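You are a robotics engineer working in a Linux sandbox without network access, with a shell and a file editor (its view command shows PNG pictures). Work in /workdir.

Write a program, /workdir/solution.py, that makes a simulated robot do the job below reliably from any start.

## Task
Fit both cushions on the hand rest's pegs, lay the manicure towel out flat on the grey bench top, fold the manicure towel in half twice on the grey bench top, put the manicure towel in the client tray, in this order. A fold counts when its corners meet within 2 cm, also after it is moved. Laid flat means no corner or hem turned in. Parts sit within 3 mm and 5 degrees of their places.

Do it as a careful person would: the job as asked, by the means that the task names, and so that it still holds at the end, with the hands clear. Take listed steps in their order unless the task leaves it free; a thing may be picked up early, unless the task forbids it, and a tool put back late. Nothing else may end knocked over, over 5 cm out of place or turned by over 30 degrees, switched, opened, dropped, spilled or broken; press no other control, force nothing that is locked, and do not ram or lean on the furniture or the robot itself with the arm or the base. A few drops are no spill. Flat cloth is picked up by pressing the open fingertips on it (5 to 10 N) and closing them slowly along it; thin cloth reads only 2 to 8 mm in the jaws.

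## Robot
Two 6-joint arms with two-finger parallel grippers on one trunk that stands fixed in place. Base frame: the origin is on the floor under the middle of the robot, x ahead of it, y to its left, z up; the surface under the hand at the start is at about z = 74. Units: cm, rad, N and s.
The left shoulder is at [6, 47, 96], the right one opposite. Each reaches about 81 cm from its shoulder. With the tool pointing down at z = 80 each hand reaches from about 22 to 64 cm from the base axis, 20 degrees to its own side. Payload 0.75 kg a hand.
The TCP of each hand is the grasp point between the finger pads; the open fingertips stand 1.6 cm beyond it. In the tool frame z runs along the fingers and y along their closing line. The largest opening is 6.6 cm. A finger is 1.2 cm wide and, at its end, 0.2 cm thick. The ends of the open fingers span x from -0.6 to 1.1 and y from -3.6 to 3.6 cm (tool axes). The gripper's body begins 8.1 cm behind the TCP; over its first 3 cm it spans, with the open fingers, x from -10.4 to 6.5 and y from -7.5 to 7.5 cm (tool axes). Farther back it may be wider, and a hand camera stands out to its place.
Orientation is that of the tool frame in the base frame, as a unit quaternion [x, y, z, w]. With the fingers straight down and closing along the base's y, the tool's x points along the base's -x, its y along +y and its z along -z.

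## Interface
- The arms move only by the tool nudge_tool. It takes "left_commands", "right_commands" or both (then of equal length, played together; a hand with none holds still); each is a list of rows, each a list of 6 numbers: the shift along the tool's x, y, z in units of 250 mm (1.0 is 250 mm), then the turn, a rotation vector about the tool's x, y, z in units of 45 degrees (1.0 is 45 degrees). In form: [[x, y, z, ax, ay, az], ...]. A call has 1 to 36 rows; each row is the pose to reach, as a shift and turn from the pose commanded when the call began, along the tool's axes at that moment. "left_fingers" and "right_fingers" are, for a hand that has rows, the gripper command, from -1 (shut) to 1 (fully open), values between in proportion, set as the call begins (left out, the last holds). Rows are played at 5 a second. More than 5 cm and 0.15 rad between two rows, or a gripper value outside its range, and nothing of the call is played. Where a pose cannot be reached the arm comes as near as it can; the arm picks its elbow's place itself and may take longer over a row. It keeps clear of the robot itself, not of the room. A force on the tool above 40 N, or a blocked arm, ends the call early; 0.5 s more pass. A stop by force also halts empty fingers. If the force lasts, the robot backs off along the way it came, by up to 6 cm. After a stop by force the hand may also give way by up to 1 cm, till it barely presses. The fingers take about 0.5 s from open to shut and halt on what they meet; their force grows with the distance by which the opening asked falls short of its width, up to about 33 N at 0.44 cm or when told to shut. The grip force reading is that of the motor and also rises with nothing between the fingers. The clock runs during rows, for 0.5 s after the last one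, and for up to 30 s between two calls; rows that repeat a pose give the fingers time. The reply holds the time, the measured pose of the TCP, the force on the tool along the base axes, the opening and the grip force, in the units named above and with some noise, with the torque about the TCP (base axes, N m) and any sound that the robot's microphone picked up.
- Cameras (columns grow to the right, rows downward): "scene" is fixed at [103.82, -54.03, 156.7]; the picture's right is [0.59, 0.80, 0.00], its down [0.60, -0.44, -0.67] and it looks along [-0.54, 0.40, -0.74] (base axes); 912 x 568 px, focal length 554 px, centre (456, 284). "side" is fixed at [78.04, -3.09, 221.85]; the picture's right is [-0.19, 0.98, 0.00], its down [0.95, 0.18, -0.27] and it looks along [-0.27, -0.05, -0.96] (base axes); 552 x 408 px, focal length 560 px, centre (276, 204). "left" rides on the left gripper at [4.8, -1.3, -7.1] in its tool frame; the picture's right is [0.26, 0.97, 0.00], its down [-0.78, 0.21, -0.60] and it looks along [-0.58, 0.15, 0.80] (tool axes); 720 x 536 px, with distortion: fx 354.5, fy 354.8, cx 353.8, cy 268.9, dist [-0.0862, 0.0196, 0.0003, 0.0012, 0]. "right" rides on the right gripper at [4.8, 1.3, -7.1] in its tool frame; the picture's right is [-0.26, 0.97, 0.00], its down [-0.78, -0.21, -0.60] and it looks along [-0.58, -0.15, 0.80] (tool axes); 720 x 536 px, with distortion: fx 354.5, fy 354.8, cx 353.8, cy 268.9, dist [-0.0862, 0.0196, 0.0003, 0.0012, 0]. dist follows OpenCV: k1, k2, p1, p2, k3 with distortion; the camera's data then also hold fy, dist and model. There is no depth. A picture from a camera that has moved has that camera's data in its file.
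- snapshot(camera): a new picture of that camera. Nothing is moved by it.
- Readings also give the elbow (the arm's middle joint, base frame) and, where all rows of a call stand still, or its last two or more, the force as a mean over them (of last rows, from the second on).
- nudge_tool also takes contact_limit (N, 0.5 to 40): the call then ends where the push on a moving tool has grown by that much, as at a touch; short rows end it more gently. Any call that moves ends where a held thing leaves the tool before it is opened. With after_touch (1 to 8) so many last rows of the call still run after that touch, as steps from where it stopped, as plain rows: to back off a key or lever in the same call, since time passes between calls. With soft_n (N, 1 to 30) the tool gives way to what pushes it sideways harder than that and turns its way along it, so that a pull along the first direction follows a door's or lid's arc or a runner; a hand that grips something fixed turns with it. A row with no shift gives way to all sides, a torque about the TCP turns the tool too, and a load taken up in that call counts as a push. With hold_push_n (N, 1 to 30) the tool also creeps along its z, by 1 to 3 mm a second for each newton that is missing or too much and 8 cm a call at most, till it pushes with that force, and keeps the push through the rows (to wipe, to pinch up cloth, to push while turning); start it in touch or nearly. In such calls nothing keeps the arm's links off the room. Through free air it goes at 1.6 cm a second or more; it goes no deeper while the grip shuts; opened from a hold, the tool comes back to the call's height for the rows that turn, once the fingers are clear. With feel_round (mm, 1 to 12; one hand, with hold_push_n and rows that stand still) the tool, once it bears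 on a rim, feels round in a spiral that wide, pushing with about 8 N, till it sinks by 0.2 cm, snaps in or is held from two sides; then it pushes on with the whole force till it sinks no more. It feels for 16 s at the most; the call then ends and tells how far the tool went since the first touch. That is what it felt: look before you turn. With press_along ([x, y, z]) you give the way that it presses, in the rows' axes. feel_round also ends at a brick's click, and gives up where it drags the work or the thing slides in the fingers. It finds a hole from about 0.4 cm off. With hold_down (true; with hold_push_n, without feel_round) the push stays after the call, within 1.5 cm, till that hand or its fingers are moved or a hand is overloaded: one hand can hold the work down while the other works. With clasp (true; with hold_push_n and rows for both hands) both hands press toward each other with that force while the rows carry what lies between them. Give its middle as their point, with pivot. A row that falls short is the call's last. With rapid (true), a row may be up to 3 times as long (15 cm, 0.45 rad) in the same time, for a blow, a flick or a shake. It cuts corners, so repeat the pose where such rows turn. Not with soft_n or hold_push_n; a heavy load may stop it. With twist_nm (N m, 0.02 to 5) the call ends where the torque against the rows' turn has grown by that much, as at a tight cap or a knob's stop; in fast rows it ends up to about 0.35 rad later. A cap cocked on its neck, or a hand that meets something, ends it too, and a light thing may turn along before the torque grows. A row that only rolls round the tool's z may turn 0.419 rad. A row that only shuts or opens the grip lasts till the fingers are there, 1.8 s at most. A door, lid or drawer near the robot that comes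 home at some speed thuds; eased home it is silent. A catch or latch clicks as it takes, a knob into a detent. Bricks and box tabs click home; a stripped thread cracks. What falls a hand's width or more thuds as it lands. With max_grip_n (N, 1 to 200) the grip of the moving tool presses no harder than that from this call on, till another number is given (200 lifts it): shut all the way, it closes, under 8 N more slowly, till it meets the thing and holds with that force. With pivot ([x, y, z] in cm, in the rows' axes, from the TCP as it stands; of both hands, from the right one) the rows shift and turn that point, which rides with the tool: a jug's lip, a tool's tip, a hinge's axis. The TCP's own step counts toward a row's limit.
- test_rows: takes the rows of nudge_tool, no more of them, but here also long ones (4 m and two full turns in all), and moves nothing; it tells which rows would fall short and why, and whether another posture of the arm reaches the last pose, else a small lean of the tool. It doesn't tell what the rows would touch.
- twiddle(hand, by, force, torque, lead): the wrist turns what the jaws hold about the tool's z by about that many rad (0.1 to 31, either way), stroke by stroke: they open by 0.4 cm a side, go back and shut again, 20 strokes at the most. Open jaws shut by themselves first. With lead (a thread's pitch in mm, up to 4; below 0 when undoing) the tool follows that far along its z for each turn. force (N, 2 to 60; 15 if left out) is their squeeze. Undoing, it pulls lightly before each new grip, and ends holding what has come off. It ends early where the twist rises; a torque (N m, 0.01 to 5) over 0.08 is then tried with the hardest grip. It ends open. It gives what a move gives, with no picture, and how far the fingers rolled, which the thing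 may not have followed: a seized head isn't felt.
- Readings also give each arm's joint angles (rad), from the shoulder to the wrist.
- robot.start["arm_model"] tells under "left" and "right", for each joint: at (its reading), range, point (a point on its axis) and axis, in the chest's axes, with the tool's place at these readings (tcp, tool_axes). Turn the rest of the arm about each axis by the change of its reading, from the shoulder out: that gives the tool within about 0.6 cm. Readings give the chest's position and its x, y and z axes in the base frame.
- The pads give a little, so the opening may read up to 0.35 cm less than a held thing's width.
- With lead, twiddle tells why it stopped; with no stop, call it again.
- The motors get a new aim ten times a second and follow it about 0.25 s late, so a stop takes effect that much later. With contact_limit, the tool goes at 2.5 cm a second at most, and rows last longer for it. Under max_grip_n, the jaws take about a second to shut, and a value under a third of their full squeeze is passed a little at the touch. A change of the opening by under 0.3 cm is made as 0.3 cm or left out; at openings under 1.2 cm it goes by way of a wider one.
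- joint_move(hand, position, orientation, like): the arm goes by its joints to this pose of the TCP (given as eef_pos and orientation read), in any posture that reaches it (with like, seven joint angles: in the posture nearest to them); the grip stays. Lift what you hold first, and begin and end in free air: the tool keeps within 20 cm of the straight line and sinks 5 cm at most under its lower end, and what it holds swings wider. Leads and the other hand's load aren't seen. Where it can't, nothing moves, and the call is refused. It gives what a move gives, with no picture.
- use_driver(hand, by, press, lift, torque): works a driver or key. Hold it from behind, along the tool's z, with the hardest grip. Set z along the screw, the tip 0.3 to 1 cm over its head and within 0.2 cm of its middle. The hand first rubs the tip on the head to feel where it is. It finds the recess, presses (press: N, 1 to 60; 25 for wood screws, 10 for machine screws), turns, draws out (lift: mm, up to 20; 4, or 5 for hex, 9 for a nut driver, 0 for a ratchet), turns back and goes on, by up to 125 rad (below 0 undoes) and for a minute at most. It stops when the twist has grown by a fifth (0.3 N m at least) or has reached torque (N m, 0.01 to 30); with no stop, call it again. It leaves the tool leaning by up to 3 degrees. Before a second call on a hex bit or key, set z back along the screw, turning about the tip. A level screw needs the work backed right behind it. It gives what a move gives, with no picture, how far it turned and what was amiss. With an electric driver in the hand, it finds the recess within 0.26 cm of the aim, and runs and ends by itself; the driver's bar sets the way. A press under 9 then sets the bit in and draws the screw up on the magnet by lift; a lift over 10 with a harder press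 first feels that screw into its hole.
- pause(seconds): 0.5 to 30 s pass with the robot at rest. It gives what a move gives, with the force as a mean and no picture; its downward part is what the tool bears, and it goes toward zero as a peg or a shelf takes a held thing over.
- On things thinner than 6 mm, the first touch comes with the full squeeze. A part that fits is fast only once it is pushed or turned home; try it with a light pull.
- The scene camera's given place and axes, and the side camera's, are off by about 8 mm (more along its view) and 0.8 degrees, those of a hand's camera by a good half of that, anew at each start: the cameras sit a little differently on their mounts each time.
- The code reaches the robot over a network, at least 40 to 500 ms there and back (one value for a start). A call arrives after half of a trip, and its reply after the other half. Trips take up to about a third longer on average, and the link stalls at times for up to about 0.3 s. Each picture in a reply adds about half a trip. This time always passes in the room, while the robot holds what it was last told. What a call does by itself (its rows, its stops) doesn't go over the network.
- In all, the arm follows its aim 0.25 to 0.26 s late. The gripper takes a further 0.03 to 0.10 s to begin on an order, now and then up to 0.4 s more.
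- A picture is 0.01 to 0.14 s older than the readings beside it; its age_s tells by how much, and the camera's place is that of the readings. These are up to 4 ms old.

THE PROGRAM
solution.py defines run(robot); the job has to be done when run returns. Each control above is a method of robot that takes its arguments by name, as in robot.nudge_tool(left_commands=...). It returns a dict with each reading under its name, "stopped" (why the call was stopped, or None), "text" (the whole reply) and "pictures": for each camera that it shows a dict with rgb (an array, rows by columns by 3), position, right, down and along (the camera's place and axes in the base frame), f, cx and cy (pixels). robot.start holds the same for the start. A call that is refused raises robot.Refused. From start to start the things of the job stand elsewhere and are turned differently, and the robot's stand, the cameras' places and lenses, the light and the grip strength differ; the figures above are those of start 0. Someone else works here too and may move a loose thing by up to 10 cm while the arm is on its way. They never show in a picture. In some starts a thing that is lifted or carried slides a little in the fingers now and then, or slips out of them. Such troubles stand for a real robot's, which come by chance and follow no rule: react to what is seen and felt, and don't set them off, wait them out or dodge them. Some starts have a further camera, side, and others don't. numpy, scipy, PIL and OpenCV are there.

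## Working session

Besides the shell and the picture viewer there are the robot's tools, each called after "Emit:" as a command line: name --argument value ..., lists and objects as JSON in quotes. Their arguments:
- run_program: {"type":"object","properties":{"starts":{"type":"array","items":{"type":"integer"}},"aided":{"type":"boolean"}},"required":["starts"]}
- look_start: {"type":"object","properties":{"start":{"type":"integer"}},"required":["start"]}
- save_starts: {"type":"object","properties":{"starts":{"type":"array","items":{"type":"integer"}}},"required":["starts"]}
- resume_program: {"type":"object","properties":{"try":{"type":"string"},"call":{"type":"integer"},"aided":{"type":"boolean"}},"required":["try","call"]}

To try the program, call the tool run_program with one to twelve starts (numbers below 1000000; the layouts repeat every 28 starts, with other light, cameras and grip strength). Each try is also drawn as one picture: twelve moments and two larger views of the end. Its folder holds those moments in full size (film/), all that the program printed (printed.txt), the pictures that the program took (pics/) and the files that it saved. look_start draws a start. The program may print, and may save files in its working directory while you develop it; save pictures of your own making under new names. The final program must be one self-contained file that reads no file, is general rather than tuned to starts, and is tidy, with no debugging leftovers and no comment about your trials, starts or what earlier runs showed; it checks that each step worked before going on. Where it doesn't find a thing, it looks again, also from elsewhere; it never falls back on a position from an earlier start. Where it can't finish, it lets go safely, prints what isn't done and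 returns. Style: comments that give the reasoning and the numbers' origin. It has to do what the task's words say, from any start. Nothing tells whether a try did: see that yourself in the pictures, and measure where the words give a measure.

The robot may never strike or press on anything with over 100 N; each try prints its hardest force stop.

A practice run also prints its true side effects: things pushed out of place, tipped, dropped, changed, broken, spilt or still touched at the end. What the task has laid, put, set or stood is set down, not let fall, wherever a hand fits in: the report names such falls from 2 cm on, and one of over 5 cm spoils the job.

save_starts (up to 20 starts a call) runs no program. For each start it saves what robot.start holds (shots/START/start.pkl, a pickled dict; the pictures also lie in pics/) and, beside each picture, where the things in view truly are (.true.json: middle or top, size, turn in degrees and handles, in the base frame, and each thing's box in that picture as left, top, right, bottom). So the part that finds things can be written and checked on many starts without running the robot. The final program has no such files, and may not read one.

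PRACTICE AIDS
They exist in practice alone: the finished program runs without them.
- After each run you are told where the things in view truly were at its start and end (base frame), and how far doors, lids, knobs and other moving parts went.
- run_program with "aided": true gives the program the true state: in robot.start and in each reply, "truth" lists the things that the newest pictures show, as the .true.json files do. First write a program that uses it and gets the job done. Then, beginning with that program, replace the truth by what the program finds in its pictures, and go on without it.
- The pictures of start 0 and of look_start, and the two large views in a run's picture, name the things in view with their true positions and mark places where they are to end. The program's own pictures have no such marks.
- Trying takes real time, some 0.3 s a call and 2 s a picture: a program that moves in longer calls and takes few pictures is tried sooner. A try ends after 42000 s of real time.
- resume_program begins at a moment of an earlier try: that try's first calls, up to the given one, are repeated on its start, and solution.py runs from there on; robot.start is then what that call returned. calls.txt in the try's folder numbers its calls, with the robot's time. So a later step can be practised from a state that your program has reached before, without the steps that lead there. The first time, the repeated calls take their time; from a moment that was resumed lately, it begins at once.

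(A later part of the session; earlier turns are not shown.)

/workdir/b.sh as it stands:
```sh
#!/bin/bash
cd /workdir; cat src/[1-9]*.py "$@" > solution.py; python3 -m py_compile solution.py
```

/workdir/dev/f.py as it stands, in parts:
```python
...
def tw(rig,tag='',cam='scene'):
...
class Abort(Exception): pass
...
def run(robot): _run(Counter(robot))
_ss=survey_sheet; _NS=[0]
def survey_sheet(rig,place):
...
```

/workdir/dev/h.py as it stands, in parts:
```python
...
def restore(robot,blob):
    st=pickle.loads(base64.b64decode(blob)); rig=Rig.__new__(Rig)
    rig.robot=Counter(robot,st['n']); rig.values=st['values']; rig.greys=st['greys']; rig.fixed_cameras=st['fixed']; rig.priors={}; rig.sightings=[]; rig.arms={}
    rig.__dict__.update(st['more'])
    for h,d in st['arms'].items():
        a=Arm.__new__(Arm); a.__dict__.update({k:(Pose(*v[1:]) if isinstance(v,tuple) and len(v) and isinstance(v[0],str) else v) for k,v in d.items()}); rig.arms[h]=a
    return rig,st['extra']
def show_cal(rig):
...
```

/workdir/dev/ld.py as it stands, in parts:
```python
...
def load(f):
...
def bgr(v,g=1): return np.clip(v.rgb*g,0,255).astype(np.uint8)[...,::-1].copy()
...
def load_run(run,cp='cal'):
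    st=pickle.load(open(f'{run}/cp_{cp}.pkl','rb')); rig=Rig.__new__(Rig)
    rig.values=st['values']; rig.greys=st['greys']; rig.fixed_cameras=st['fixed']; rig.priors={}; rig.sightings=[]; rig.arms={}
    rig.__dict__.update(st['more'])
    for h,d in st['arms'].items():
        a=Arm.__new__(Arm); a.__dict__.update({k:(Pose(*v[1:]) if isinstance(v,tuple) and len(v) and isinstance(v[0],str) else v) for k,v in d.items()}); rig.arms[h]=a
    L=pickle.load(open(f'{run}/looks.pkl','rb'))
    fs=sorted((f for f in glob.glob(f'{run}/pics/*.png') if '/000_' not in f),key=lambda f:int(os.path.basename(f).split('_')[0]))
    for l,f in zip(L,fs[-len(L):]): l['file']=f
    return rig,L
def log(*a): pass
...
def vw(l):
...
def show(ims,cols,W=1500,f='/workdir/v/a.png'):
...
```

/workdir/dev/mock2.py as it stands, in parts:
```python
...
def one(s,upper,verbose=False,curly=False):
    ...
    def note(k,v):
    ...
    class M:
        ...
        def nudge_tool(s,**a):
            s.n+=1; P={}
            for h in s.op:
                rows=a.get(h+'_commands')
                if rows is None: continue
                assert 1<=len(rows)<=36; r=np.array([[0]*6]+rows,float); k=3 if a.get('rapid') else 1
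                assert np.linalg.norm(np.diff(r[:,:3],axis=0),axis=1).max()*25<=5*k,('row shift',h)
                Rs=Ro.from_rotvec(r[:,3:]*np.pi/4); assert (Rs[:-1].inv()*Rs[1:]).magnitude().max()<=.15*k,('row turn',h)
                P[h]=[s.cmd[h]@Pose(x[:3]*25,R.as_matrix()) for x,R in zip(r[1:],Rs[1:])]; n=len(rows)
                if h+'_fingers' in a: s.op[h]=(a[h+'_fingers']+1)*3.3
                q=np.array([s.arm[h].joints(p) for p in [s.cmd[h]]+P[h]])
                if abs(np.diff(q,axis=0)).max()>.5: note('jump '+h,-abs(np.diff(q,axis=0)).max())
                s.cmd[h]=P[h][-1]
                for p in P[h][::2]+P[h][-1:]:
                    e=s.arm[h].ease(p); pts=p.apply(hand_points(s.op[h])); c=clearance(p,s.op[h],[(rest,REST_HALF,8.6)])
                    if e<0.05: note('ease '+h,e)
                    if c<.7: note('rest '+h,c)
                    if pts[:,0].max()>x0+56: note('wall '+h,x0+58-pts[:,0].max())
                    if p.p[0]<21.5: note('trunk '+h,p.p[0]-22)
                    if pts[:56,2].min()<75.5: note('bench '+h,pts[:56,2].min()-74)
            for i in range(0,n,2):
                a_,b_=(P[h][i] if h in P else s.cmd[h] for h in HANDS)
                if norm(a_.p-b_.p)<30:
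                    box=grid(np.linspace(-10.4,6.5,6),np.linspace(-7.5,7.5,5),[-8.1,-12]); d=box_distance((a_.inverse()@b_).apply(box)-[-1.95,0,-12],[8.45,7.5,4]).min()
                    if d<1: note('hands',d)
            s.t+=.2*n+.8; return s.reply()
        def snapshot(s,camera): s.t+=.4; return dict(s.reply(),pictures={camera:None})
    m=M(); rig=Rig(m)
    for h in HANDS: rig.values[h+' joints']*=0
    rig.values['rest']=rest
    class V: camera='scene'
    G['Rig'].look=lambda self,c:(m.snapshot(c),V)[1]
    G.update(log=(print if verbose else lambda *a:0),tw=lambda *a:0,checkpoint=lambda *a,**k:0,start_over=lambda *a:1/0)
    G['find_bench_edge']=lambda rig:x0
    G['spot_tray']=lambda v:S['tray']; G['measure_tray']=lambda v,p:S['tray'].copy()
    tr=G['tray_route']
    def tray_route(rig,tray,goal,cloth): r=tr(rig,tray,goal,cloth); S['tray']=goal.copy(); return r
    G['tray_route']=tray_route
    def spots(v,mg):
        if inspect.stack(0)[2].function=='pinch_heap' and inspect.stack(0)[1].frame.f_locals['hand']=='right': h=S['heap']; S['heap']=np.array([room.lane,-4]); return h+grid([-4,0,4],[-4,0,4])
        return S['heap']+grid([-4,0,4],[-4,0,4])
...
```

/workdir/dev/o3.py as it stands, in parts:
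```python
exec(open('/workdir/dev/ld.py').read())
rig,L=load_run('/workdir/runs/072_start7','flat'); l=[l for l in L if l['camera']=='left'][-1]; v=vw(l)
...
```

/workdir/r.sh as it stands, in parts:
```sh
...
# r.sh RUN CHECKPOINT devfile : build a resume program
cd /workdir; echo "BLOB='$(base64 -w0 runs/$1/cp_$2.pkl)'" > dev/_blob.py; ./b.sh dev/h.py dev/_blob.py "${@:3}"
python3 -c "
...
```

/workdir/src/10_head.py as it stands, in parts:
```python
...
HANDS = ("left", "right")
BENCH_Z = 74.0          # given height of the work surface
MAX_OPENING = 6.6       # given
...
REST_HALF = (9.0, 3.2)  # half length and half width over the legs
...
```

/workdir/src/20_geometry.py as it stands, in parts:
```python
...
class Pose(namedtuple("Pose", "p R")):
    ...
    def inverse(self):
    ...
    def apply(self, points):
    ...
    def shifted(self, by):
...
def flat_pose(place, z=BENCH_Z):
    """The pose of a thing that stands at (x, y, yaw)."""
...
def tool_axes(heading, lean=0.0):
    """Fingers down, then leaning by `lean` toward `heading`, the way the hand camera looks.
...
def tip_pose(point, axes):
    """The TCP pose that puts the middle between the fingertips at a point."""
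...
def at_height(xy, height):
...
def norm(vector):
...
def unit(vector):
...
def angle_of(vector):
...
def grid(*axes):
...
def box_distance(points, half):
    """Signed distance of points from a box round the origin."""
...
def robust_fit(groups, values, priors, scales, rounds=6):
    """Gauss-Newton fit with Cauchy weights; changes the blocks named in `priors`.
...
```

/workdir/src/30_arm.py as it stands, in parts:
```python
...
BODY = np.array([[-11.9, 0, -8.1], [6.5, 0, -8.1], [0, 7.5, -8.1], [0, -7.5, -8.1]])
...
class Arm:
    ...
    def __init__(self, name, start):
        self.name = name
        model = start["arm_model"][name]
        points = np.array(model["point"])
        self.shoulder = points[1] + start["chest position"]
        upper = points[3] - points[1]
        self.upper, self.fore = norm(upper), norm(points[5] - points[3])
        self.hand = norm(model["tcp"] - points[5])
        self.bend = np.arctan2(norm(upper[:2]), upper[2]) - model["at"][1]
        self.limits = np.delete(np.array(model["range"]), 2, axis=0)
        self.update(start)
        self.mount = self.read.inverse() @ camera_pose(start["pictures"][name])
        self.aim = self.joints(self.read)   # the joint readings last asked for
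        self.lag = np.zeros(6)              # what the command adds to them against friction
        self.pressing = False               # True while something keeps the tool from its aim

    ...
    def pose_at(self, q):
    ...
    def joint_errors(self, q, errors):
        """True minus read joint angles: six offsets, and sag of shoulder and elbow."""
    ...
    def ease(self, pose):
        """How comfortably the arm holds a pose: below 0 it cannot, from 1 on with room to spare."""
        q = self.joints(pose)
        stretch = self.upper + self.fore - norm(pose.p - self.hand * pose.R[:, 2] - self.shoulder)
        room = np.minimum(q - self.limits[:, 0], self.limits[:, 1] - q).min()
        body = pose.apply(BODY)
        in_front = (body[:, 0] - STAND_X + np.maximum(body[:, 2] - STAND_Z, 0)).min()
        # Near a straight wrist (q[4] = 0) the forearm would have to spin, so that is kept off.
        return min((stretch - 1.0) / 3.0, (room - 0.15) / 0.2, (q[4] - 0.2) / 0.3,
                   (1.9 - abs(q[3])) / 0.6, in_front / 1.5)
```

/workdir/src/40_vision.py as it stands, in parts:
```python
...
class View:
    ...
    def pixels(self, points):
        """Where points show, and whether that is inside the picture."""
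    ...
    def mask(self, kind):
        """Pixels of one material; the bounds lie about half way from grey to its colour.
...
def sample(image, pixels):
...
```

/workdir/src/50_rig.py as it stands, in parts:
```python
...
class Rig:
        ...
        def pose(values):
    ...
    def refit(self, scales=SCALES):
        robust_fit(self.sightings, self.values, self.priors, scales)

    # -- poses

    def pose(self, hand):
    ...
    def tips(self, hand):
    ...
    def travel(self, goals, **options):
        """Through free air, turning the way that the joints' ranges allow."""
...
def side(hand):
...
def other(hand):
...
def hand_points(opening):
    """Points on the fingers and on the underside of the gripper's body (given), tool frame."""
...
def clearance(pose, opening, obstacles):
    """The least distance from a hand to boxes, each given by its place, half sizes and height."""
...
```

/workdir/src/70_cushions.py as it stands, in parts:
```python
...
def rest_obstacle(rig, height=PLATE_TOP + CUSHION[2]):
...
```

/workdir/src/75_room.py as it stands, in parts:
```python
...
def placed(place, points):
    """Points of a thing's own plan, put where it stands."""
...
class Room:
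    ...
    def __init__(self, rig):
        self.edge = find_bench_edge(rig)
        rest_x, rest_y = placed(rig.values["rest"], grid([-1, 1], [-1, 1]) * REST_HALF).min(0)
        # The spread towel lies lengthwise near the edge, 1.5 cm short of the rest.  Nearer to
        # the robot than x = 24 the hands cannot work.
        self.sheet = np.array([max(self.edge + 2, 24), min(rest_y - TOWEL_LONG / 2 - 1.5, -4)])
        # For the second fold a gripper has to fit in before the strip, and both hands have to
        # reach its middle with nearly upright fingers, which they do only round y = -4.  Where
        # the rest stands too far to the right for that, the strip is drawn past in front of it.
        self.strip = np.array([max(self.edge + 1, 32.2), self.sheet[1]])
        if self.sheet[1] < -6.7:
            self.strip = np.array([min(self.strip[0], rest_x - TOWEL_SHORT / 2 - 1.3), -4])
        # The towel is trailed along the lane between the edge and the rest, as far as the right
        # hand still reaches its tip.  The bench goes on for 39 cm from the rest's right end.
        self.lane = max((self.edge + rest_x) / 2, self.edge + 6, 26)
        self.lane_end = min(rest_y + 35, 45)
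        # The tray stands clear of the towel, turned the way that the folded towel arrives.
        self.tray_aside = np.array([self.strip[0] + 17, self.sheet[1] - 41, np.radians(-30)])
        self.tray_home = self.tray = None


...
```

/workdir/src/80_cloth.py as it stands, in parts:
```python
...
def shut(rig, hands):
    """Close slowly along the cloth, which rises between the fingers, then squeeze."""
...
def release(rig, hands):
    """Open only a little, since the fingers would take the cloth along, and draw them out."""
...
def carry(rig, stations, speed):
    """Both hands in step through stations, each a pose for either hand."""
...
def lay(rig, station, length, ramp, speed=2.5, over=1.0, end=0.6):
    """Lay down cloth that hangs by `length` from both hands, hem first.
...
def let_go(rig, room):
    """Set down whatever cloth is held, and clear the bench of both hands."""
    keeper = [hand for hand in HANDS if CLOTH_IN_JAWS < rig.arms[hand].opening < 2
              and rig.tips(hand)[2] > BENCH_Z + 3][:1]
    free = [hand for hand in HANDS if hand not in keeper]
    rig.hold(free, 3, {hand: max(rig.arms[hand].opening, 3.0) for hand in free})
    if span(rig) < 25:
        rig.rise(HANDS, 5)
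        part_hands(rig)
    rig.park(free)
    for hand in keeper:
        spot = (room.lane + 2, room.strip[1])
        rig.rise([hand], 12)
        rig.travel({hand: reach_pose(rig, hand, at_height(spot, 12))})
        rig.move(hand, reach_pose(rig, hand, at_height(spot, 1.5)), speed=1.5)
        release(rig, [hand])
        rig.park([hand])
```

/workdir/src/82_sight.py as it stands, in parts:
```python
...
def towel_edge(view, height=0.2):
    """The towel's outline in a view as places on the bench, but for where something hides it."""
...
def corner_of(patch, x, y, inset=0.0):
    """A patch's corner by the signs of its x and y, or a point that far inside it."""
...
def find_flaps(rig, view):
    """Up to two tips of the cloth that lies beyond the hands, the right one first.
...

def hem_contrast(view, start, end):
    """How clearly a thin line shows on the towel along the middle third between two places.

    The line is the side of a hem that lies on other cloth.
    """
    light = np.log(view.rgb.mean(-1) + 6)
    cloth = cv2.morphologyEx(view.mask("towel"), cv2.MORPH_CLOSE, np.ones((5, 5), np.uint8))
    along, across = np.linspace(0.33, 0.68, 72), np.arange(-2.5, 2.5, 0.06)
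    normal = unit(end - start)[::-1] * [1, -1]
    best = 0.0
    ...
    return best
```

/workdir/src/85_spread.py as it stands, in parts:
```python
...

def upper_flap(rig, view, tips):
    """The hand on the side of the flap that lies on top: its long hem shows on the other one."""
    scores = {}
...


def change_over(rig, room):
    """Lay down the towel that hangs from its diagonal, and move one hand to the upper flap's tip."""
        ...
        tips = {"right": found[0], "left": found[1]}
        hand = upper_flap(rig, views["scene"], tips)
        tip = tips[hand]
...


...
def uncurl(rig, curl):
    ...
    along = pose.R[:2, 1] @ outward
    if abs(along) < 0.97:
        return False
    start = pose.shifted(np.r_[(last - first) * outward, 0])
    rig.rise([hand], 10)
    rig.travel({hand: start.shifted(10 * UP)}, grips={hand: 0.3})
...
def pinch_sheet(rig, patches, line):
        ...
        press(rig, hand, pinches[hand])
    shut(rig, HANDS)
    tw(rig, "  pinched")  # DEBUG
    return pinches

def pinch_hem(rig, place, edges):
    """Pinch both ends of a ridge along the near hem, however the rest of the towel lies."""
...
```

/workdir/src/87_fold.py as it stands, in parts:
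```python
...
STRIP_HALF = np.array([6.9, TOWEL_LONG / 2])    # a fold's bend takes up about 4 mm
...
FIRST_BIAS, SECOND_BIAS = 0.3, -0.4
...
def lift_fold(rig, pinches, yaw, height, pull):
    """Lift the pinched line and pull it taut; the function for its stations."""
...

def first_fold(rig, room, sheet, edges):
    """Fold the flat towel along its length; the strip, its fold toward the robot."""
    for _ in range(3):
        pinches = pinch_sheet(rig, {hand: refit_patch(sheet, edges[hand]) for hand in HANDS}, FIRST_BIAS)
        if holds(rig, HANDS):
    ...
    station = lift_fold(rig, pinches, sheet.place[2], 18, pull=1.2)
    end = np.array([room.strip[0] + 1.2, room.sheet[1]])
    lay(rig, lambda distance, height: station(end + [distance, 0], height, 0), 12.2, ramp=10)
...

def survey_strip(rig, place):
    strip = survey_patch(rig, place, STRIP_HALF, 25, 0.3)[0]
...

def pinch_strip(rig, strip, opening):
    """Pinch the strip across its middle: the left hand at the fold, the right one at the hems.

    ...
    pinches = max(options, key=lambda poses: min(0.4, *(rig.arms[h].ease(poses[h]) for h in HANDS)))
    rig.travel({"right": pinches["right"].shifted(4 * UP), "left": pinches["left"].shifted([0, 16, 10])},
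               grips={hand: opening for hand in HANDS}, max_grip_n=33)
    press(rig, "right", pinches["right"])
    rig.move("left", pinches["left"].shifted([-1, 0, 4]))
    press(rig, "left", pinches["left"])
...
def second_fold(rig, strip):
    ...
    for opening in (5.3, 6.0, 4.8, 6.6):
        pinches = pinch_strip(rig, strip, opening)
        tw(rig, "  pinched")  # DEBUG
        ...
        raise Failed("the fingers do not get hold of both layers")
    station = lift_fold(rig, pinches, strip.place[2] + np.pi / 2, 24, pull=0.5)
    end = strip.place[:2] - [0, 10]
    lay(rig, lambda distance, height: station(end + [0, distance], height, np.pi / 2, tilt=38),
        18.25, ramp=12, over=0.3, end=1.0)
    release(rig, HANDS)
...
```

```bash
cd /workdir; python3 - <<'P'
def sub(f,a,b):
    s=open(f).read(); assert s.count(a)==1,(f,a,s.count(a)); open(f,'w').write(s.replace(a,b))
def cut(f,a,b,new):
    s=open(f).read(); i=s.index(a); j=s.index(b,i) if b else len(s); open(f,'w').write(s[:i]+new+s[j:])
sub('src/30_arm.py','''        self.pressing = False  ''','''        self.errors = np.zeros(8)           # of its readings, as last fitted (see joint_errors)
        self.pressing = False  ''')
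sub('src/30_arm.py','body = pose.apply(BODY)','body = self.pose_at(q - self.joint_errors(q, self.errors)).apply(BODY)')
sub('src/50_rig.py','''        robust_fit(self.sightings, self.values, self.priors, scales)
''','''        robust_fit(self.sightings, self.values, self.priors, scales)
        for hand, arm in self.arms.items():
            arm.errors = self.values[hand + " joints"]
''')
sub('dev/h.py','''    return rig,st['extra']''','''    for h,a in rig.arms.items(): a.errors=rig.values[h+' joints']
    return rig,st['extra']''')
sub('dev/ld.py','''    L=pickle.load''','''    for h,a in rig.arms.items(): a.errors=rig.values[h+' joints']
    L=pickle.load''')
cut('src/75_room.py',"        # For the second fold a gripper has","        # The towel is trailed along","")
sub('src/75_room.py','np.array([self.strip[0] + 17, self.sheet[1] - 41','np.array([max(self.edge + 18, 49), self.sheet[1] - 41')
sub('src/75_room.py','''        rest_x, rest_y = placed(rig.values["rest"], grid([-1, 1], [-1, 1]) * REST_HALF).min(0)
''','''        self.rest = placed(rig.values["rest"], grid([-1, 1], [-1, 1]) * REST_HALF).min(0)
        rest_x, rest_y = self.rest  # its near right corner
''')
sub('src/80_cloth.py','spot = (room.lane + 2, room.strip[1])','spot = (room.lane, -2)')
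f='src/87_fold.py'
sub(f,'''def first_fold(''','''def strip_pinches(place, lean):
    """The poses that pinch a strip across its middle: left at the fold, right at the hems.

    The hands stand back to back, 10 degrees apart so that their cameras clear each other.
    """
    spots = {hand: at_height(placed(place, np.array([-side(hand) * (STRIP_HALF[0] - 1.35), SECOND_BIAS])), 0)
             for hand in HANDS}
    return {"left": tip_pose(spots["left"], tool_axes(place[2] + np.pi, -lean - np.radians(10))),
            "right": tip_pose(spots["right"], tool_axes(place[2], lean))}


def best_strip_pinches(rig, place):
    """The ease with which both arms can pinch a strip, and their poses for it."""
    options = (strip_pinches(place, lean) for lean in np.radians([-5, 0, -10, 5, 10, 15, 20]))
    return max(((min(0.6, *(rig.arms[hand].ease(poses[hand]) for hand in HANDS)), poses)
                for poses in options), key=lambda option: option[0])


def place_for_strip(rig, room):
    """Where the strip is best pinched.  That leaves little choice: a gripper has to fit in
    between it and the robot, and both hands have to reach its middle nearly upright.
    """
    middles = grid(np.arange(max(room.edge + 0.8, 29), max(room.edge + 2, 36), 0.75) + STRIP_HALF[0],
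                   np.arange(room.sheet[1], -2, 0.6))
    middles = middles[(middles + STRIP_HALF + [1.3, 0.8] < room.rest).any(1)]
    middle = max(middles, key=lambda xy: best_strip_pinches(rig, np.r_[xy, 0])[0] - 0.01 * xy[1])
    log("  strip at", middle - [STRIP_HALF[0], 0], "ease %.2f" % best_strip_pinches(rig, np.r_[middle, 0])[0])  # DEBUG
    return np.r_[middle, 0]


def first_fold(''')
cut(f,'''    end = np.array([room.strip[0] + 1.2''','''def survey_strip''','''    end = np.array([place[0] - STRIP_HALF[0] + 1.2, room.sheet[1]])
    lay(rig, lambda distance, height: station(end + [distance, 0], height, 0), 12.2, ramp=10)
    if place[1] > end[1] + 0.3:     # there it has to be drawn, as the rest is in the way of the lay
        carry(rig, [station(np.array([end[0], place[1]]), 0.8, 0)], 1.2)
    release(rig, HANDS)
    return survey_strip(rig, place)


''')
sub(f,'''its fold toward the robot."""
''','''its fold toward the robot."""
    place = place_for_strip(rig, room)
''')
cut(f,'''    """Pinch the strip across its middle: the left hand at the fold''','''    rig.travel({"right": pinches''','''    """Pinch both layers of the strip across its middle."""
    ease, pinches = best_strip_pinches(rig, strip.place)
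    log("  ease %.2f" % ease)  # DEBUG
''')
sub(f,'''pinches["left"].shifted([-1, 0, 4])''','''pinches["left"].shifted([-0.3, 0, 4])''')
sub(f,'''    shut(rig, HANDS)
    return pinches
''','''    shut(rig, HANDS)
''')
sub(f,'''        pinches = pinch_strip(rig, strip, opening)''','''        pinch_strip(rig, strip, opening)''')
sub(f,'''    station = lift_fold(rig, pinches, strip.place[2] + np.pi / 2, 24, pull=0.5)''','''    upright = strip_pinches(strip.place, np.radians(-3))
    station = lift_fold(rig, upright, strip.place[2] + np.pi / 2, 24, pull=0.5)''')
sub('src/85_spread.py','''    if abs(along) < 0.97:
        return False
    start = pose.shifted(np.r_[(last - first) * outward, 0])
''','''    if abs(along) < 0.97 or clearance(pose, MAX_OPENING, [rest_obstacle(rig)]) < 0.7:
        return False
    start = pose.shifted(np.r_[(last - first) * outward, 0])
''')
sub('dev/mock2.py',"c=clearance(p,s.op[h],[(rest,REST_HALF,8.6)])","cross=np.r_[grid([-3,0,3],np.linspace(-7.5,7.5,7),[-8.1]),grid(np.linspace(-10.4,6.5,8),[-3,0,3],[-8.1]),hand_points(s.op[h])[56:]]; c=box_distance(flat_pose(rest).inverse().apply(p.apply(cross)),[8.8,2.6,8.6]).min()")
sub('dev/mock2.py',"if pts[:56,2].min()<75.5: note('bench '+h,pts[:56,2].min()-74)","if p.apply(cross[:45])[:,2].min()<75: note('bench '+h,p.apply(cross[:45])[:,2].min()-74)")
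sub('dev/mock2.py',"if e<0.05:","if e<-0.05:")
sub('dev/mock2.py',"if d<1:","if d<0.1:")
sub('dev/mock2.py',"lambda *a:0),tw","lambda *a:print(*a) if 'strip at' in str(a[0]) else 0),tw")
P
(python3 dev/mock2.py 0l 5 4lc 19 > /tmp/m1.txt 2>&1 &  python3 dev/mock2.py 14lc 7lc 1lc > /tmp/m2.txt 2>&1; wait); cat /tmp/m1.txt /tmp/m2.txt
```

```text
  strip at [34.8 -3.5] ease 0.41
0 left x0 34 yb -10 ok sim 531 calls 260 cpu 2
     -0.11 hands pinch_strip<second_fold
     -0.49 ease right lay<second_fold
  strip at [33.55 -2.9 ] ease 0.53
5 right x0 29 yb -10 ok sim 568 calls 274 cpu 2
     -0.06 hands pinch_strip<second_fold
     0.07 hands lift_fold<second_fold
     -0.34 ease right lay<second_fold
  strip at [33.55 -3.3 ] ease 0.52
4 left x0 29 yb -20 ok sim 758 calls 380 cpu 3
     0.00 no uncurl left 45 <genexpr><flatten
     0.39 rest left settle<press<pinch_sheet
     -0.12 rest left press<pinch_sheet<first_fold
     0.22 rest left bear<press<pinch_sheet
     0.65 rest left shut<pinch_sheet<first_fold
     -0.09 hands pinch_strip<second_fold
     0.08 hands lift_fold<second_fold
     -0.13 ease right lay<second_fold
  strip at [32.75 -5.3 ] ease 0.21
19 right x0 24 yb -10 ok sim 511 calls 248 cpu 2
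     -0.10 hands pinch_strip<second_fold
     -0.09 ease left bear<press<pinch_strip
     0.09 hands lift_fold<second_fold
     -0.47 ease left part_hands<second_fold
     -0.24 ease left park<second_fold
  strip at [33.5 -2.8] ease 0.52
14 left x0 14 yb -5 ok sim 720 calls 360 cpu 2
     0.10 rest left lay_sheet<flatten
     0.00 hands pinch_strip<second_fold
     0.07 hands lift_fold<second_fold
     -0.38 ease right lay<second_fold
  strip at [32.75 -5.3 ] ease 0.21
7 left x0 19 yb -10 ok sim 787 calls 392 cpu 3
     0.44 rest left lay_sheet<flatten
     0.00 no uncurl left 45 <genexpr><flatten
     -0.15 hands pinch_strip<second_fold
     -0.09 ease left bear<press<pinch_strip
     0.09 hands lift_fold<second_fold
     -0.47 ease left part_hands<second_fold
     -0.25 ease left park<second_fold
  strip at [30.5 -4.9] ease 0.06
1 left x0 24 yb -15 ok sim 770 calls 389 cpu 3
     0.00 no uncurl left 45 <genexpr><flatten
     -0.28 ease right bear<press<pinch_strip
     -0.07 ease left press<pinch_strip<second_fold
     -0.30 ease left bear<press<pinch_strip
     -0.15 ease left pinch_strip<second_fold
     -0.16 ease right pinch_strip<second_fold
     -0.16 ease right bear<relieve<hover
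     -0.15 ease left shut<pinch_strip<second_fold
     -0.05 ease left lay<second_fold
     -0.18 ease left release<second_fold
```

```bash
cd /workdir; python3 - <<'P'
def sub(f,a,b):
    s=open(f).read(); assert s.count(a)==1,(f,a,s.count(a)); open(f,'w').write(s.replace(a,b))
f='src/87_fold.py'
sub(f,'shifted([-0.3, 0, 4])','shifted([-0.7, 0, 4])')
sub(f,'end = strip.place[:2] - [0, 10]','end = strip.place[:2] - [0, 10.5]')
sub(f,'18.25, ramp=12,','18.25, ramp=11,')
sub(f,'36), 0.75)','36), 0.4)')
s=open('dev/f.py').read()
s=s[:s.index('_ss=survey_sheet')]+'''_ss=survey_sheet; _NS=[0]; LIMIT=[1000]
def survey_sheet(rig,place):
    r=_ss(rig,place); _NS[0]+=1
    if _NS[0]>=5 and r[2]: log('FORCED flat'); return r[0],r[1],[]
    if rig.robot.__dict__.get('t',0)>LIMIT[0]-200 and r[2]!=[]: raise Abort()
    return r
_fp=fit_patch; _LAST=[0]
def fit_patch(*a,**k): _LAST[0]=_fp(*a,**k); return _LAST[0]
def lenient(f):
    def g(*a):
        try: return f(*a)
        except Failed as e:
            log('IGNORED',e)
            if _LAST[0].flaw>4: raise
            return _LAST[0]
    return g
survey_strip=lenient(survey_strip); survey_packet=lenient(survey_packet)
def start_over(rig,room,trouble):
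    log('OVER',trouble); tw(rig,'over')
    if rig.robot.__dict__.get('t',0)>LIMIT[0]-520: raise Abort()
'''
open('dev/f.py','w').write(s)
P
python3 dev/mock2.py 0l 1; ./b.sh dev/h.py dev/f.py; python3 -m pyflakes solution.py 2>/dev/null | head
```

```text
  strip at [34.8 -3.5] ease 0.41
0 left x0 34 yb -10 ok sim 530 calls 260 cpu 2
     -0.11 hands pinch_strip<second_fold
     0.06 hands press<pinch_strip<second_fold
  strip at [30.2 -4.9] ease 0.09
1 right x0 24 yb -15 ok sim 541 calls 261 cpu 2
     -0.22 ease right bear<press<pinch_strip
     -0.37 ease left pinch_strip<second_fold
     -0.11 ease left settle<press<pinch_strip
     -0.21 ease left bear<press<pinch_strip
     -0.10 ease right pinch_strip<second_fold
     -0.10 ease right bear<relieve<hover
     -0.06 ease left shut<pinch_strip<second_fold
     -0.39 ease left lay<second_fold
     -0.39 ease left release<second_fold
```

```bash
cd /workdir; cat > dev/o2.py <<'P'
exec(open('/workdir/dev/ld.py').read())
log=print
class Stop(Exception): pass
for run,cp in (('072_start7','flat'),('072_start7','rough1'),('072_start7','rough0'),('072_start4','rough0'),('072_start0','rough0')):
    rig,L=load_run('/workdir/runs/'+run,cp); n=pickle.load(open(f'/workdir/runs/{run}/cp_{cp}.pkl','rb'))['n']
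    V={h:vw([l for l in L if l['camera']==h and l['n']<=n][-1]) for h in HANDS}
    look_down=lambda *a,**k:V
    st=pickle.load(open(f'/workdir/runs/{run}/cp_{cp}.pkl','rb'))['extra']; place=np.r_[max(st['room']['edge']+2.5,27)+13.8,st['room']['sheet'][1],0] if cp!='flat' else st['sheet'][0]
    print('==',run,cp); sheet,edges,curls=survey_sheet(rig,place); print(curls)
    def pinch_sheet(rig,patches,line): print([corner_of(p,-1,side(h)) for h,p in patches.items()])
    try: pinch_hem(rig,place,edges)
    except Failed as e: print('Failed',e)
for run in ['071_start4','072_start0','072_start4','072_start7']:
    rig,L=load_run('/workdir/runs/'+run,'M'); n=pickle.load(open(f'/workdir/runs/{run}/cp_M.pkl','rb'))['n']
    for l in [l for l in L if n-2<l['n']<=n][:1]:
        f=find_flaps(rig,vw(l))
        if len(f)==2: print(upper_flap(rig,vw(l),dict(right=f[0],left=f[1])))
P
python3 dev/o2.py
```

```text
== 072_start7 flat
  patch [37.01 -6.37] -0.1 [27.71 39.77] 1052 [-0.58 -0.26  0.    0.37  0.51] flaw 0.52
  patch [37.16 -6.35] 0.2 [27.71 39.77] 507 [-0.36 -0.32  0.01  0.3   0.35] flaw 0.35
  corner left -1 0.17 0.12
  corner left 1 0.54 0.39
  patch [36.82 -6.37] 0.6 [27.72 39.77] 545 [-0.72 -0.23  0.01  0.21  0.28] flaw 0.49
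  corner right -1 1.17 0.84
  corner right 1 0.19 0.13
[Curl(hand='right', tip=Tip(place=array([ 23.18, -26.41]), outward=np.float64(-2.34517565925937)), depth=np.float64(1.1725652743265582))]
  patch [36.94 -6.43] -0.3 [27.6  39.81] 514 [-0.74 -0.09  0.03  0.23  0.34] flaw 0.47
  patch [37.05 -6.32] 0.0 [27.6  39.81] 245 [-0.12 -0.07 -0.    0.06  0.09] flaw 0.09
  patch [36.58 -6.35] 1.1 [27.6  39.81] 221 [-0.86 -0.46 -0.02  0.19  0.24] flaw 0.53
[array([23.23, 13.57]), array([ 23.16, -26.51])]
== 072_start7 rough1
  patch [36.86 -6.07] 4.4 [27.03 38.52] 1001 [-6.86 -5.66 -0.04  0.64  1.54] flaw 6.63
None
  patch [44.56 -5.6 ] 6.9 [27.6  39.79] 383 [-1.61 -1.06 -0.08  0.34  0.5 ] flaw 1.39
  patch [43.63 -6.26] 3.5 [27.6  39.79] 234 [-0.06 -0.05 -0.    0.07  0.12] flaw 0.08
  patch [42.27 -3.99] 14.6 [27.6  39.79] 144 [-1.21 -1.    0.01  0.11  0.13] flaw 0.93
[array([28.63, 12.75]), array([ 33.93, -26.72])]
== 072_start7 rough0
  patch [42.61 -6.71] -23.2 [25.22 38.48] 943 [-8.02 -6.71 -0.18  0.39  2.73] flaw 7.93
None
  patch [46.05 -8.01] -30.5 [27.6 39.8] 328 [-2.2  -1.69 -0.01  1.86  2.9 ] flaw 2.63
Failed the towel is not where it was laid
== 072_start4 rough0
  patch [ 38.16 -15.97] -5.0 [26.49 36.95] 983 [-5.68 -4.42 -0.14  3.    4.42] flaw 5.32
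None
  patch [ 45.47 -16.24] 3.1 [27.6  39.79] 409 [-4.54 -3.71 -0.44  0.72  1.08] flaw 4.19
  patch [ 42.38 -18.05] -7.8 [27.6  39.79] 218 [-0.12 -0.09 -0.01  0.08  0.1 ] flaw 0.10
  patch [ 38.79 -11.53] 24.3 [27.6  39.79] 172 [-0.21 -0.14 -0.01  0.13  0.14] flaw 0.14
[array([31.42,  3.55]), array([ 34.42, -35.35])]
== 072_start0 rough0
  patch [47.61  3.12] -5.9 [26.45 39.15] 805 [-13.03 -11.41  -0.24   1.59   2.98] flaw 12.80
None
  patch [55.01 -9.72] 17.6 [27.6 39.8] 277 [-4.92 -3.97 -0.33  2.92  3.15] flaw 4.34
  patch [ 47.88 -13.24] 3.4 [27.6 39.8] 174 [-0.08 -0.07 -0.    0.07  0.08] flaw 0.07
Failed the towel is not where it was laid
  flaps scene [(array([18.9 , -6.96]), -22), (array([15.82,  8.91]), 31)]
  hem right -0.006 1.000
  hem left 0.032 0.950
left
  flaps scene [(array([16.94, -0.6 ]), -13), (array([12.96, 14.6 ]), 52)]
  hem right 0.013 0.239
  hem left -0.004 1.000
right
  flaps scene [(array([19.34, -6.07]), -13)]
  flaps scene [(array([12.67, 11.8 ]), 42), (array([ 14.93, -13.99]), -24), (array([ 11.12, -18.7 ]), -50)]
  hem right -0.001 1.000
  hem left 0.028 0.035
left
```

```bash
cd /workdir; cat > dev/o4.py <<'P'
exec(open('/workdir/dev/ld.py').read())
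ims=[]
for run in sys.argv[1:]:
    rig,L=load_run('/workdir/runs/'+run,'M'); n=pickle.load(open(f'/workdir/runs/{run}/cp_M.pkl','rb'))['n']
    for l in [l for l in L if n-len(rig.fixed_cameras)<l['n']<=n]:
        v=vw(l); mid=(rig.tips('left')+rig.tips('right'))[:2]/2
        xs,ys=mid[0]+np.arange(28,-6,-.1),mid[1]+np.arange(26,-26,-.1)
        px,_=v.pixels(grid(xs,ys,[74.3])); im=cv2.remap(bgr(v,1.3),px.reshape(len(xs),len(ys),2).astype(np.float32),None,cv2.INTER_CUBIC)
        f=find_flaps(rig,v)
        for t in f: cv2.circle(im,(int((ys[0]-t.place[1])*10),int((xs[0]-t.place[0])*10)),5,(0,255,0),1)
        txt=run+' '+l['camera']
        if len(f)==2: txt+=' '+upper_flap(rig,v,dict(right=f[0],left=f[1]))
        cv2.putText(im,txt,(4,16),0,.55,(0,255,255),1); ims.append(im)
show(ims,3 if len(ims)<7 else 4,1560 if len(ims)<7 else 1800)
P
python3 dev/o4.py 071_start4 071_start10 072_start0 072_start4
```

```text
(no output)
```

View /workdir/v/a.png

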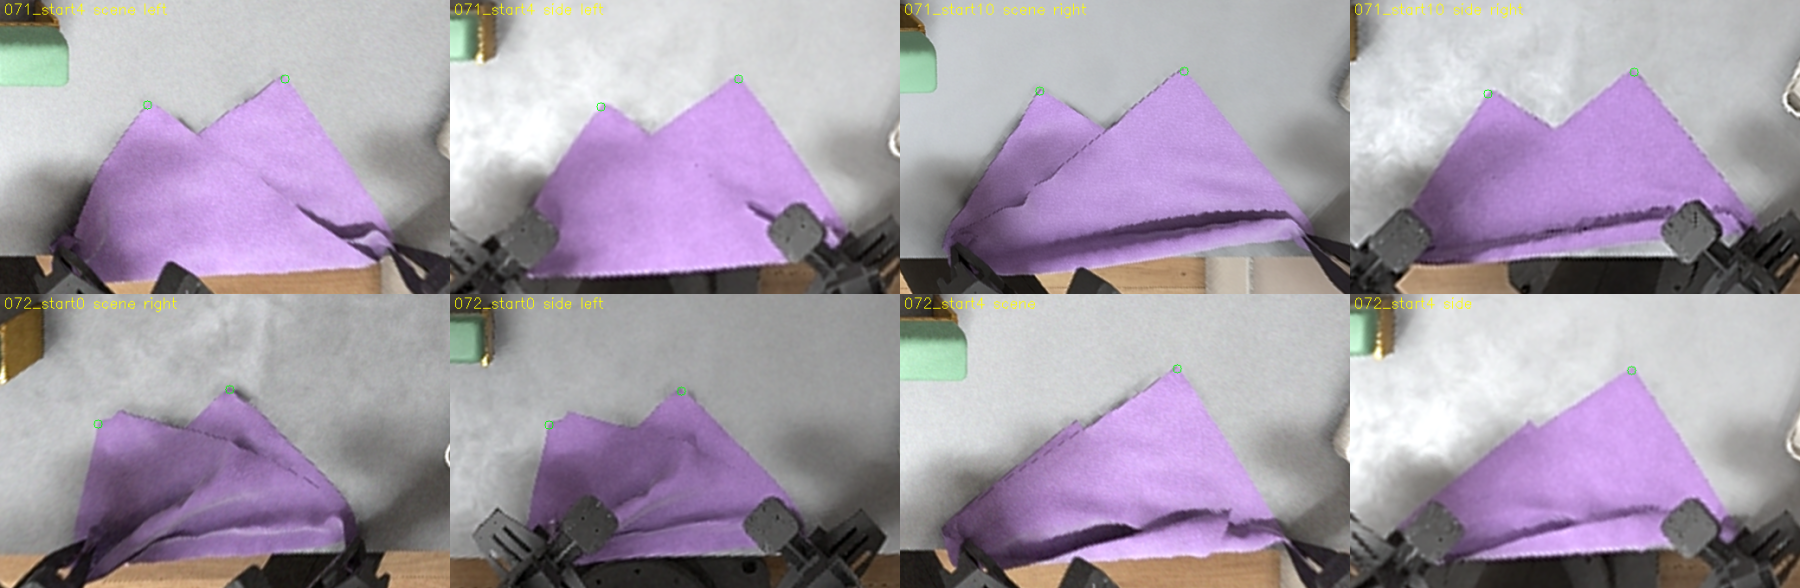

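```bash
cd /workdir; python3 - <<'P'
def cut(f,a,b,new):
    s=open(f).read(); i=s.index(a); j=s.index(b,i) if b else len(s); open(f,'w').write(s[:i]+new+s[j:])
def sub(f,a,b):
    s=open(f).read(); assert s.count(a)==1,(f,a,s.count(a)); open(f,'w').write(s.replace(a,b))
cut('src/85_spread.py','def upper_flap(','def change_over','')
sub('src/85_spread.py','''upper_flap(rig, views["scene"], tips)''','''upper_flap(views.values(), tips)''')
cut('src/82_sight.py','def hem_contrast',None,'''def hem_contrast(view, start, way):
    """How clearly a thin line shows on the towel for 10 cm from a place on, about along a way.

    The line is the side of a hem that lies on other cloth.
    """
    light = np.log(view.rgb.mean(-1) + 6)
    cloth = cv2.morphologyEx(view.mask("towel"), cv2.MORPH_CLOSE, np.ones((5, 5), np.uint8))
    along, across = np.linspace(1, 11, 72)[:, None], np.arange(-2, 2, 0.06)
    best = 0.0
    for skew in np.arange(-0.25, 0.26, 0.02):
        offsets = (across + skew * along)[..., None]
        points = start + along[..., None] * way + offsets * way[::-1] * [1, -1]
        pixels = view.pixels(np.dstack([points, np.full(offsets.shape, BENCH_Z + 0.3)]))[0]
        strips = sample(light, pixels).reshape(6, -1, len(across)).mean(1)
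        lines = gaussian_filter1d(strips, 7, axis=1) - gaussian_filter1d(strips, 1, axis=1)
        on_cloth = sample(cloth, pixels).reshape(6, -1, len(across)).all(1)
        lines *= gaussian_filter1d(on_cloth * 1.0, 7, axis=1) > 0.98
        best = max(best, np.abs(np.median(lines, 0))[18:-18].max())
    return best


def upper_flap(views, tips):
    """The side of the flap that lies on top: from the notch between the tips its hem runs on."""
    scores = dict.fromkeys(tips, 0.0)
    right, left = tips["right"].place, tips["left"].place
    middle, to_left = (left + right) / 2, unit(left - right)
    for view in views:
        edge = towel_edge(view)
        between = edge[norm(edge - middle) < 0.6 * norm(left - right)]
        between = between[np.abs((between - middle) @ to_left) < 0.4 * norm(left - right)]
        if not len(between):
            continue
        notch = between[np.argmin(between @ (to_left[::-1] * [1, -1]))]
        ring = edge[np.abs(norm(edge - notch) - 3) < 1] - notch
        for hand, tip in tips.items():
            flank = ring[side(hand) * ring @ to_left > 0]
            way = -unit(flank.mean(0) if len(flank) else tip.place - notch)
            # A hem that faces away from the camera does not show even if it is on top.
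            facing = side(hand) * way[::-1] * [-1, 1] @ unit(view.pose.p[:2] - notch)
            scores[hand] += hem_contrast(view, notch, way) - 0.012 * np.clip(3 * facing, 0, 1)
            log("  hem", view.camera, hand, notch - middle, "%.0f %.3f %.2f" % (np.degrees(angle_of(way)), hem_contrast(view, notch, way), facing))  # DEBUG
    return max(scores, key=scores.get)
''')
sub('dev/o4.py',"upper_flap(rig,v,dict","upper_flap([v],dict")
sub('dev/o4.py',"ims=[]","ims=[]; log=print")
P
python3 dev/o4.py 071_start4 071_start10 072_start0 072_start4 072_start7
```

```text
  flaps scene [(array([18.9 , -6.96]), -22), (array([15.82,  8.91]), 31)]
  hem scene right [-4.69  2.06] 124 0.008 0.98
  hem scene left [-4.69  2.06] -120 0.021 0.24
  flaps side [(array([18.89, -7.39]), -21), (array([15.62,  8.56]), 31)]
  hem side right [-4.5   1.98] 122 0.006 0.45
  hem side left [-4.5   1.98] -117 0.010 1.00
  flaps scene [(array([19.78, -6.85]), -19), (array([17.41,  9.89]), 31)]
  hem scene right [-5.54  0.48] 130 0.143 0.98
  hem scene left [-5.54  0.48] -119 0.006 0.17
  flaps side [(array([19.64, -6.84]), -20), (array([17.18, 10.01]), 31)]
  hem side right [-5.09  0.86] 124 0.010 0.26
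  hem side left [-5.09  0.86] -118 0.006 0.97
  flaps scene [(array([16.94, -0.6 ]), -13), (array([12.96, 14.6 ]), 52)]
  hem scene right [-2.35 -2.27] 131 0.014 0.09
  hem scene left [-2.35 -2.27] -100 0.078 0.84
  flaps side [(array([16.78, -0.7 ]), -14), (array([12.85, 14.51]), 52)]
  hem side right [-2.25 -2.12] 130 0.008 0.71
  hem side left [-2.25 -2.12] -102 0.017 0.99
  flaps scene [(array([19.34, -6.07]), -13)]
  flaps side [(array([19.17, -6.54]), -13)]
  flaps scene [(array([12.67, 11.8 ]), 42), (array([ 14.93, -13.99]), -24), (array([ 11.12, -18.7 ]), -50)]
  hem scene right [-15.38   1.45] 139 0.000 0.98
  hem scene left [-15.38   1.45] -78 0.003 0.65
  flaps side [(array([11.68, 12.93]), 54), (array([ 15.  , -13.72]), -22)]
  hem side right [-15.69   3.57] 101 0.000 0.81
  hem side left [-15.69   3.57] -113 0.000 1.00
```

```bash
cd /workdir; python3 - <<'P'
def cut(f,a,b,new):
    s=open(f).read(); i=s.index(a); j=s.index(b,i) if b else len(s); open(f,'w').write(s[:i]+new+s[j:])
def sub(f,a,b):
    s=open(f).read(); assert s.count(a)==1,(f,a,s.count(a)); open(f,'w').write(s.replace(a,b))
sub('src/85_spread.py','upper_flap(views.values(), tips)','upper_flap(views["scene"], tips)')
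cut('src/82_sight.py','def upper_flap',None,'''def upper_flap(view, tips):
    """The side of the flap that lies on top: from the notch between the tips its hem runs on."""
    right, left = tips["right"].place, tips["left"].place
    middle, to_left, gap = (left + right) / 2, unit(left - right), norm(left - right)
    edge = np.r_[towel_edge(view), [middle]]
    between = edge[(norm(edge - middle) < 0.6 * gap) & (np.abs((edge - middle) @ to_left) < 0.4 * gap)]
    notch = between[np.argmin(between @ (to_left[::-1] * [1, -1]))]
    ring = edge[np.abs(norm(edge - notch) - 3) < 1] - notch
    scores = {}
    for hand, tip in tips.items():
        flank = ring[side(hand) * ring @ to_left > 0]
        way = -unit(flank.mean(0) if len(flank) else tip.place - notch)
        # A hem that faces away from the camera hardly shows even if it is on top.
        facing = side(hand) * way[::-1] * [-1, 1] @ unit(view.pose.p[:2] - notch)
        scores[hand] = hem_contrast(view, notch, way) - 0.012 * np.clip(3 * facing, 0, 1)
        log("  hem", hand, notch - middle, "%.0f %.3f %.2f" % (np.degrees(angle_of(way)), hem_contrast(view, notch, way), facing))  # DEBUG
    return max(scores, key=scores.get)
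''')
sub('dev/o4.py',"upper_flap([v],dict","upper_flap(v,dict")
P
python3 dev/o4.py 071_start4 072_start0 | grep hem; python3 dev/mock2.py 5; ./b.sh dev/h.py dev/f.py
```

```text
  hem right [-4.69  2.06] 124 0.008 0.98
  hem left [-4.69  2.06] -120 0.021 0.24
  hem right [-4.5   1.98] 122 0.006 0.45
  hem left [-4.5   1.98] -117 0.010 1.00
  hem right [-2.35 -2.27] 131 0.014 0.09
  hem left [-2.35 -2.27] -104 0.079 0.87
  hem right [-2.25 -2.12] 130 0.008 0.71
  hem left [-2.25 -2.12] -107 0.016 0.98
  strip at [33.4 -2.9] ease 0.55
5 right x0 29 yb -10 ok sim 567 calls 274 cpu 2
     -0.06 hands pinch_strip<second_fold
     0.09 hands press<pinch_strip<second_fold
```

Emit:
run_program --starts '[1,5,26]' --aided true

```text
start 1: the program ran to its end; ended at 819 s after 445 calls; force stops 0; side effects: none; picture: runs/077_start1/film.png
truly, at the start (base frame, cm): cushion middle [37.7, 29.3, 75.8], turned -80.0 degrees; cushion middle [32.2, 17.8, 75.8], turned 97.0 degrees; manicure towel middle [41.0, -19.2, 76.0], its own corners [[39.1, -11.8, 74.1], [30.5, -22.7, 75.0], [48.6, -20.8, 74.1], [40.2, -11.8, 75.8]], 25% lying open; grey bench top top [53.0, -15.0, 74.0], turned -90.0 degrees; tray top [53.2, -54.3, 74.4], turned -70.0 degrees; hand rest middle [49.0, 19.5, 77.1], turned -90.0 degrees
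truly, at the end (base frame, cm): cushion middle [49.2, 23.8, 80.8], turned -90.0 degrees; cushion middle [49.0, 14.9, 80.8], turned -90.0 degrees; manicure towel middle [33.9, -11.7, 74.7], its own corners [[45.2, 8.7, 74.8], [45.3, -29.6, 74.3], [22.8, -31.7, 74.3], [32.9, 1.4, 74.1]], 66% lying open; grey bench top top [53.0, -15.0, 74.0], turned -90.0 degrees; tray top [48.1, -51.0, 74.4], turned -119.0 degrees; hand rest middle [49.1, 19.4, 77.1], turned -91.0 degrees; client tray middle [48.1, -51.0, 75.1], turned -119.0 degrees
EXC Abort()

start 5: the program ran to its end; ended at 561 s after 404 calls; force stops 1, the hardest at 40 N; side effects: tw towel is still touched; picture: runs/077_start5/film.png
truly, at the start (base frame, cm): cushion middle [39.5, 39.2, 75.8], turned 127.0 degrees; cushion middle [43.4, 11.7, 75.8], turned -27.0 degrees; manicure towel middle [51.1, -9.8, 76.1], its own corners [[51.1, 1.2, 74.1], [40.4, -8.0, 74.5], [57.4, -20.4, 74.1], [57.5, -4.6, 75.6]], 27% lying open; grey bench top top [58.0, -10.0, 74.0], turned -90.0 degrees; tray top [44.2, -34.8, 74.4], turned -88.0 degrees; hand rest middle [54.0, 24.5, 77.1], turned -90.0 degrees; client tray middle [44.2, -34.8, 75.1], turned -88.0 degrees
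truly, at the end (base frame, cm): cushion middle [54.2, 28.5, 80.8], turned -90.0 degrees; cushion middle [54.2, 19.5, 80.8], turned -90.0 degrees; manicure towel middle [30.5, -5.5, 74.9], its own corners [[29.9, -27.2, 76.9], [32.5, -2.2, 74.1], [32.2, 10.4, 76.9], [26.5, -15.7, 74.5]], 25% lying open; grey bench top top [58.0, -10.0, 74.0], turned -90.0 degrees; tray top [48.8, -45.7, 74.4], turned -119.0 degrees; hand rest middle [54.2, 24.1, 77.1], turned -90.0 degrees; client tray middle [48.8, -45.7, 75.1], turned -119.0 degrees
   [211] STOP stopped in row 1 (left hand): the force on the tool passed its limit at 40 N (the readings are from after the stop); the commanded pose is now the measured one
Trying again: the cushion does not go onto its pegs
Starting over with the towel: the towel's flaps are not to be seen
EXC Abort()

start 26: the program ran to its end; ended at 554 s after 318 calls; force stops 0; side effects: tw towel is still touched; picture: runs/077_start26/film.png
truly, at the start (base frame, cm): cushion middle [44.8, 32.4, 75.8], turned -139.0 degrees; cushion middle [39.0, 10.6, 75.8], turned -28.0 degrees; manicure towel middle [43.2, -20.2, 76.0], its own corners [[41.5, -13.9, 74.1], [33.7, -24.3, 75.5], [49.4, -22.3, 74.1], [42.1, -13.2, 77.0]], 24% lying open; grey bench top top [58.0, -20.0, 74.0], turned -90.0 degrees; tray top [48.4, -59.8, 74.4], turned -69.0 degrees; hand rest middle [54.0, 14.5, 77.1], turned -90.0 degrees; client tray middle [48.4, -59.8, 75.1], turned -69.0 degrees
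truly, at the end (base frame, cm): cushion middle [54.3, 18.8, 80.8], turned 90.0 degrees; cushion middle [54.2, 9.8, 80.8], turned -91.0 degrees; manicure towel middle [26.4, -26.1, 61.3], its own corners [[26.5, -34.8, 76.8], [25.1, -23.3, 50.1], [21.3, -23.1, 38.9], [28.9, -17.9, 67.9]], 8% lying open; grey bench top top [58.0, -20.0, 74.0], turned -90.0 degrees; tray top [49.8, -57.2, 74.4], turned -115.0 degrees; hand rest middle [54.3, 14.3, 77.1], turned -91.0 degrees; client tray middle [49.8, -57.2, 75.1], turned -115.0 degrees
Starting over with the towel: the towel's tip is not where it should be
EXC Abort()
```

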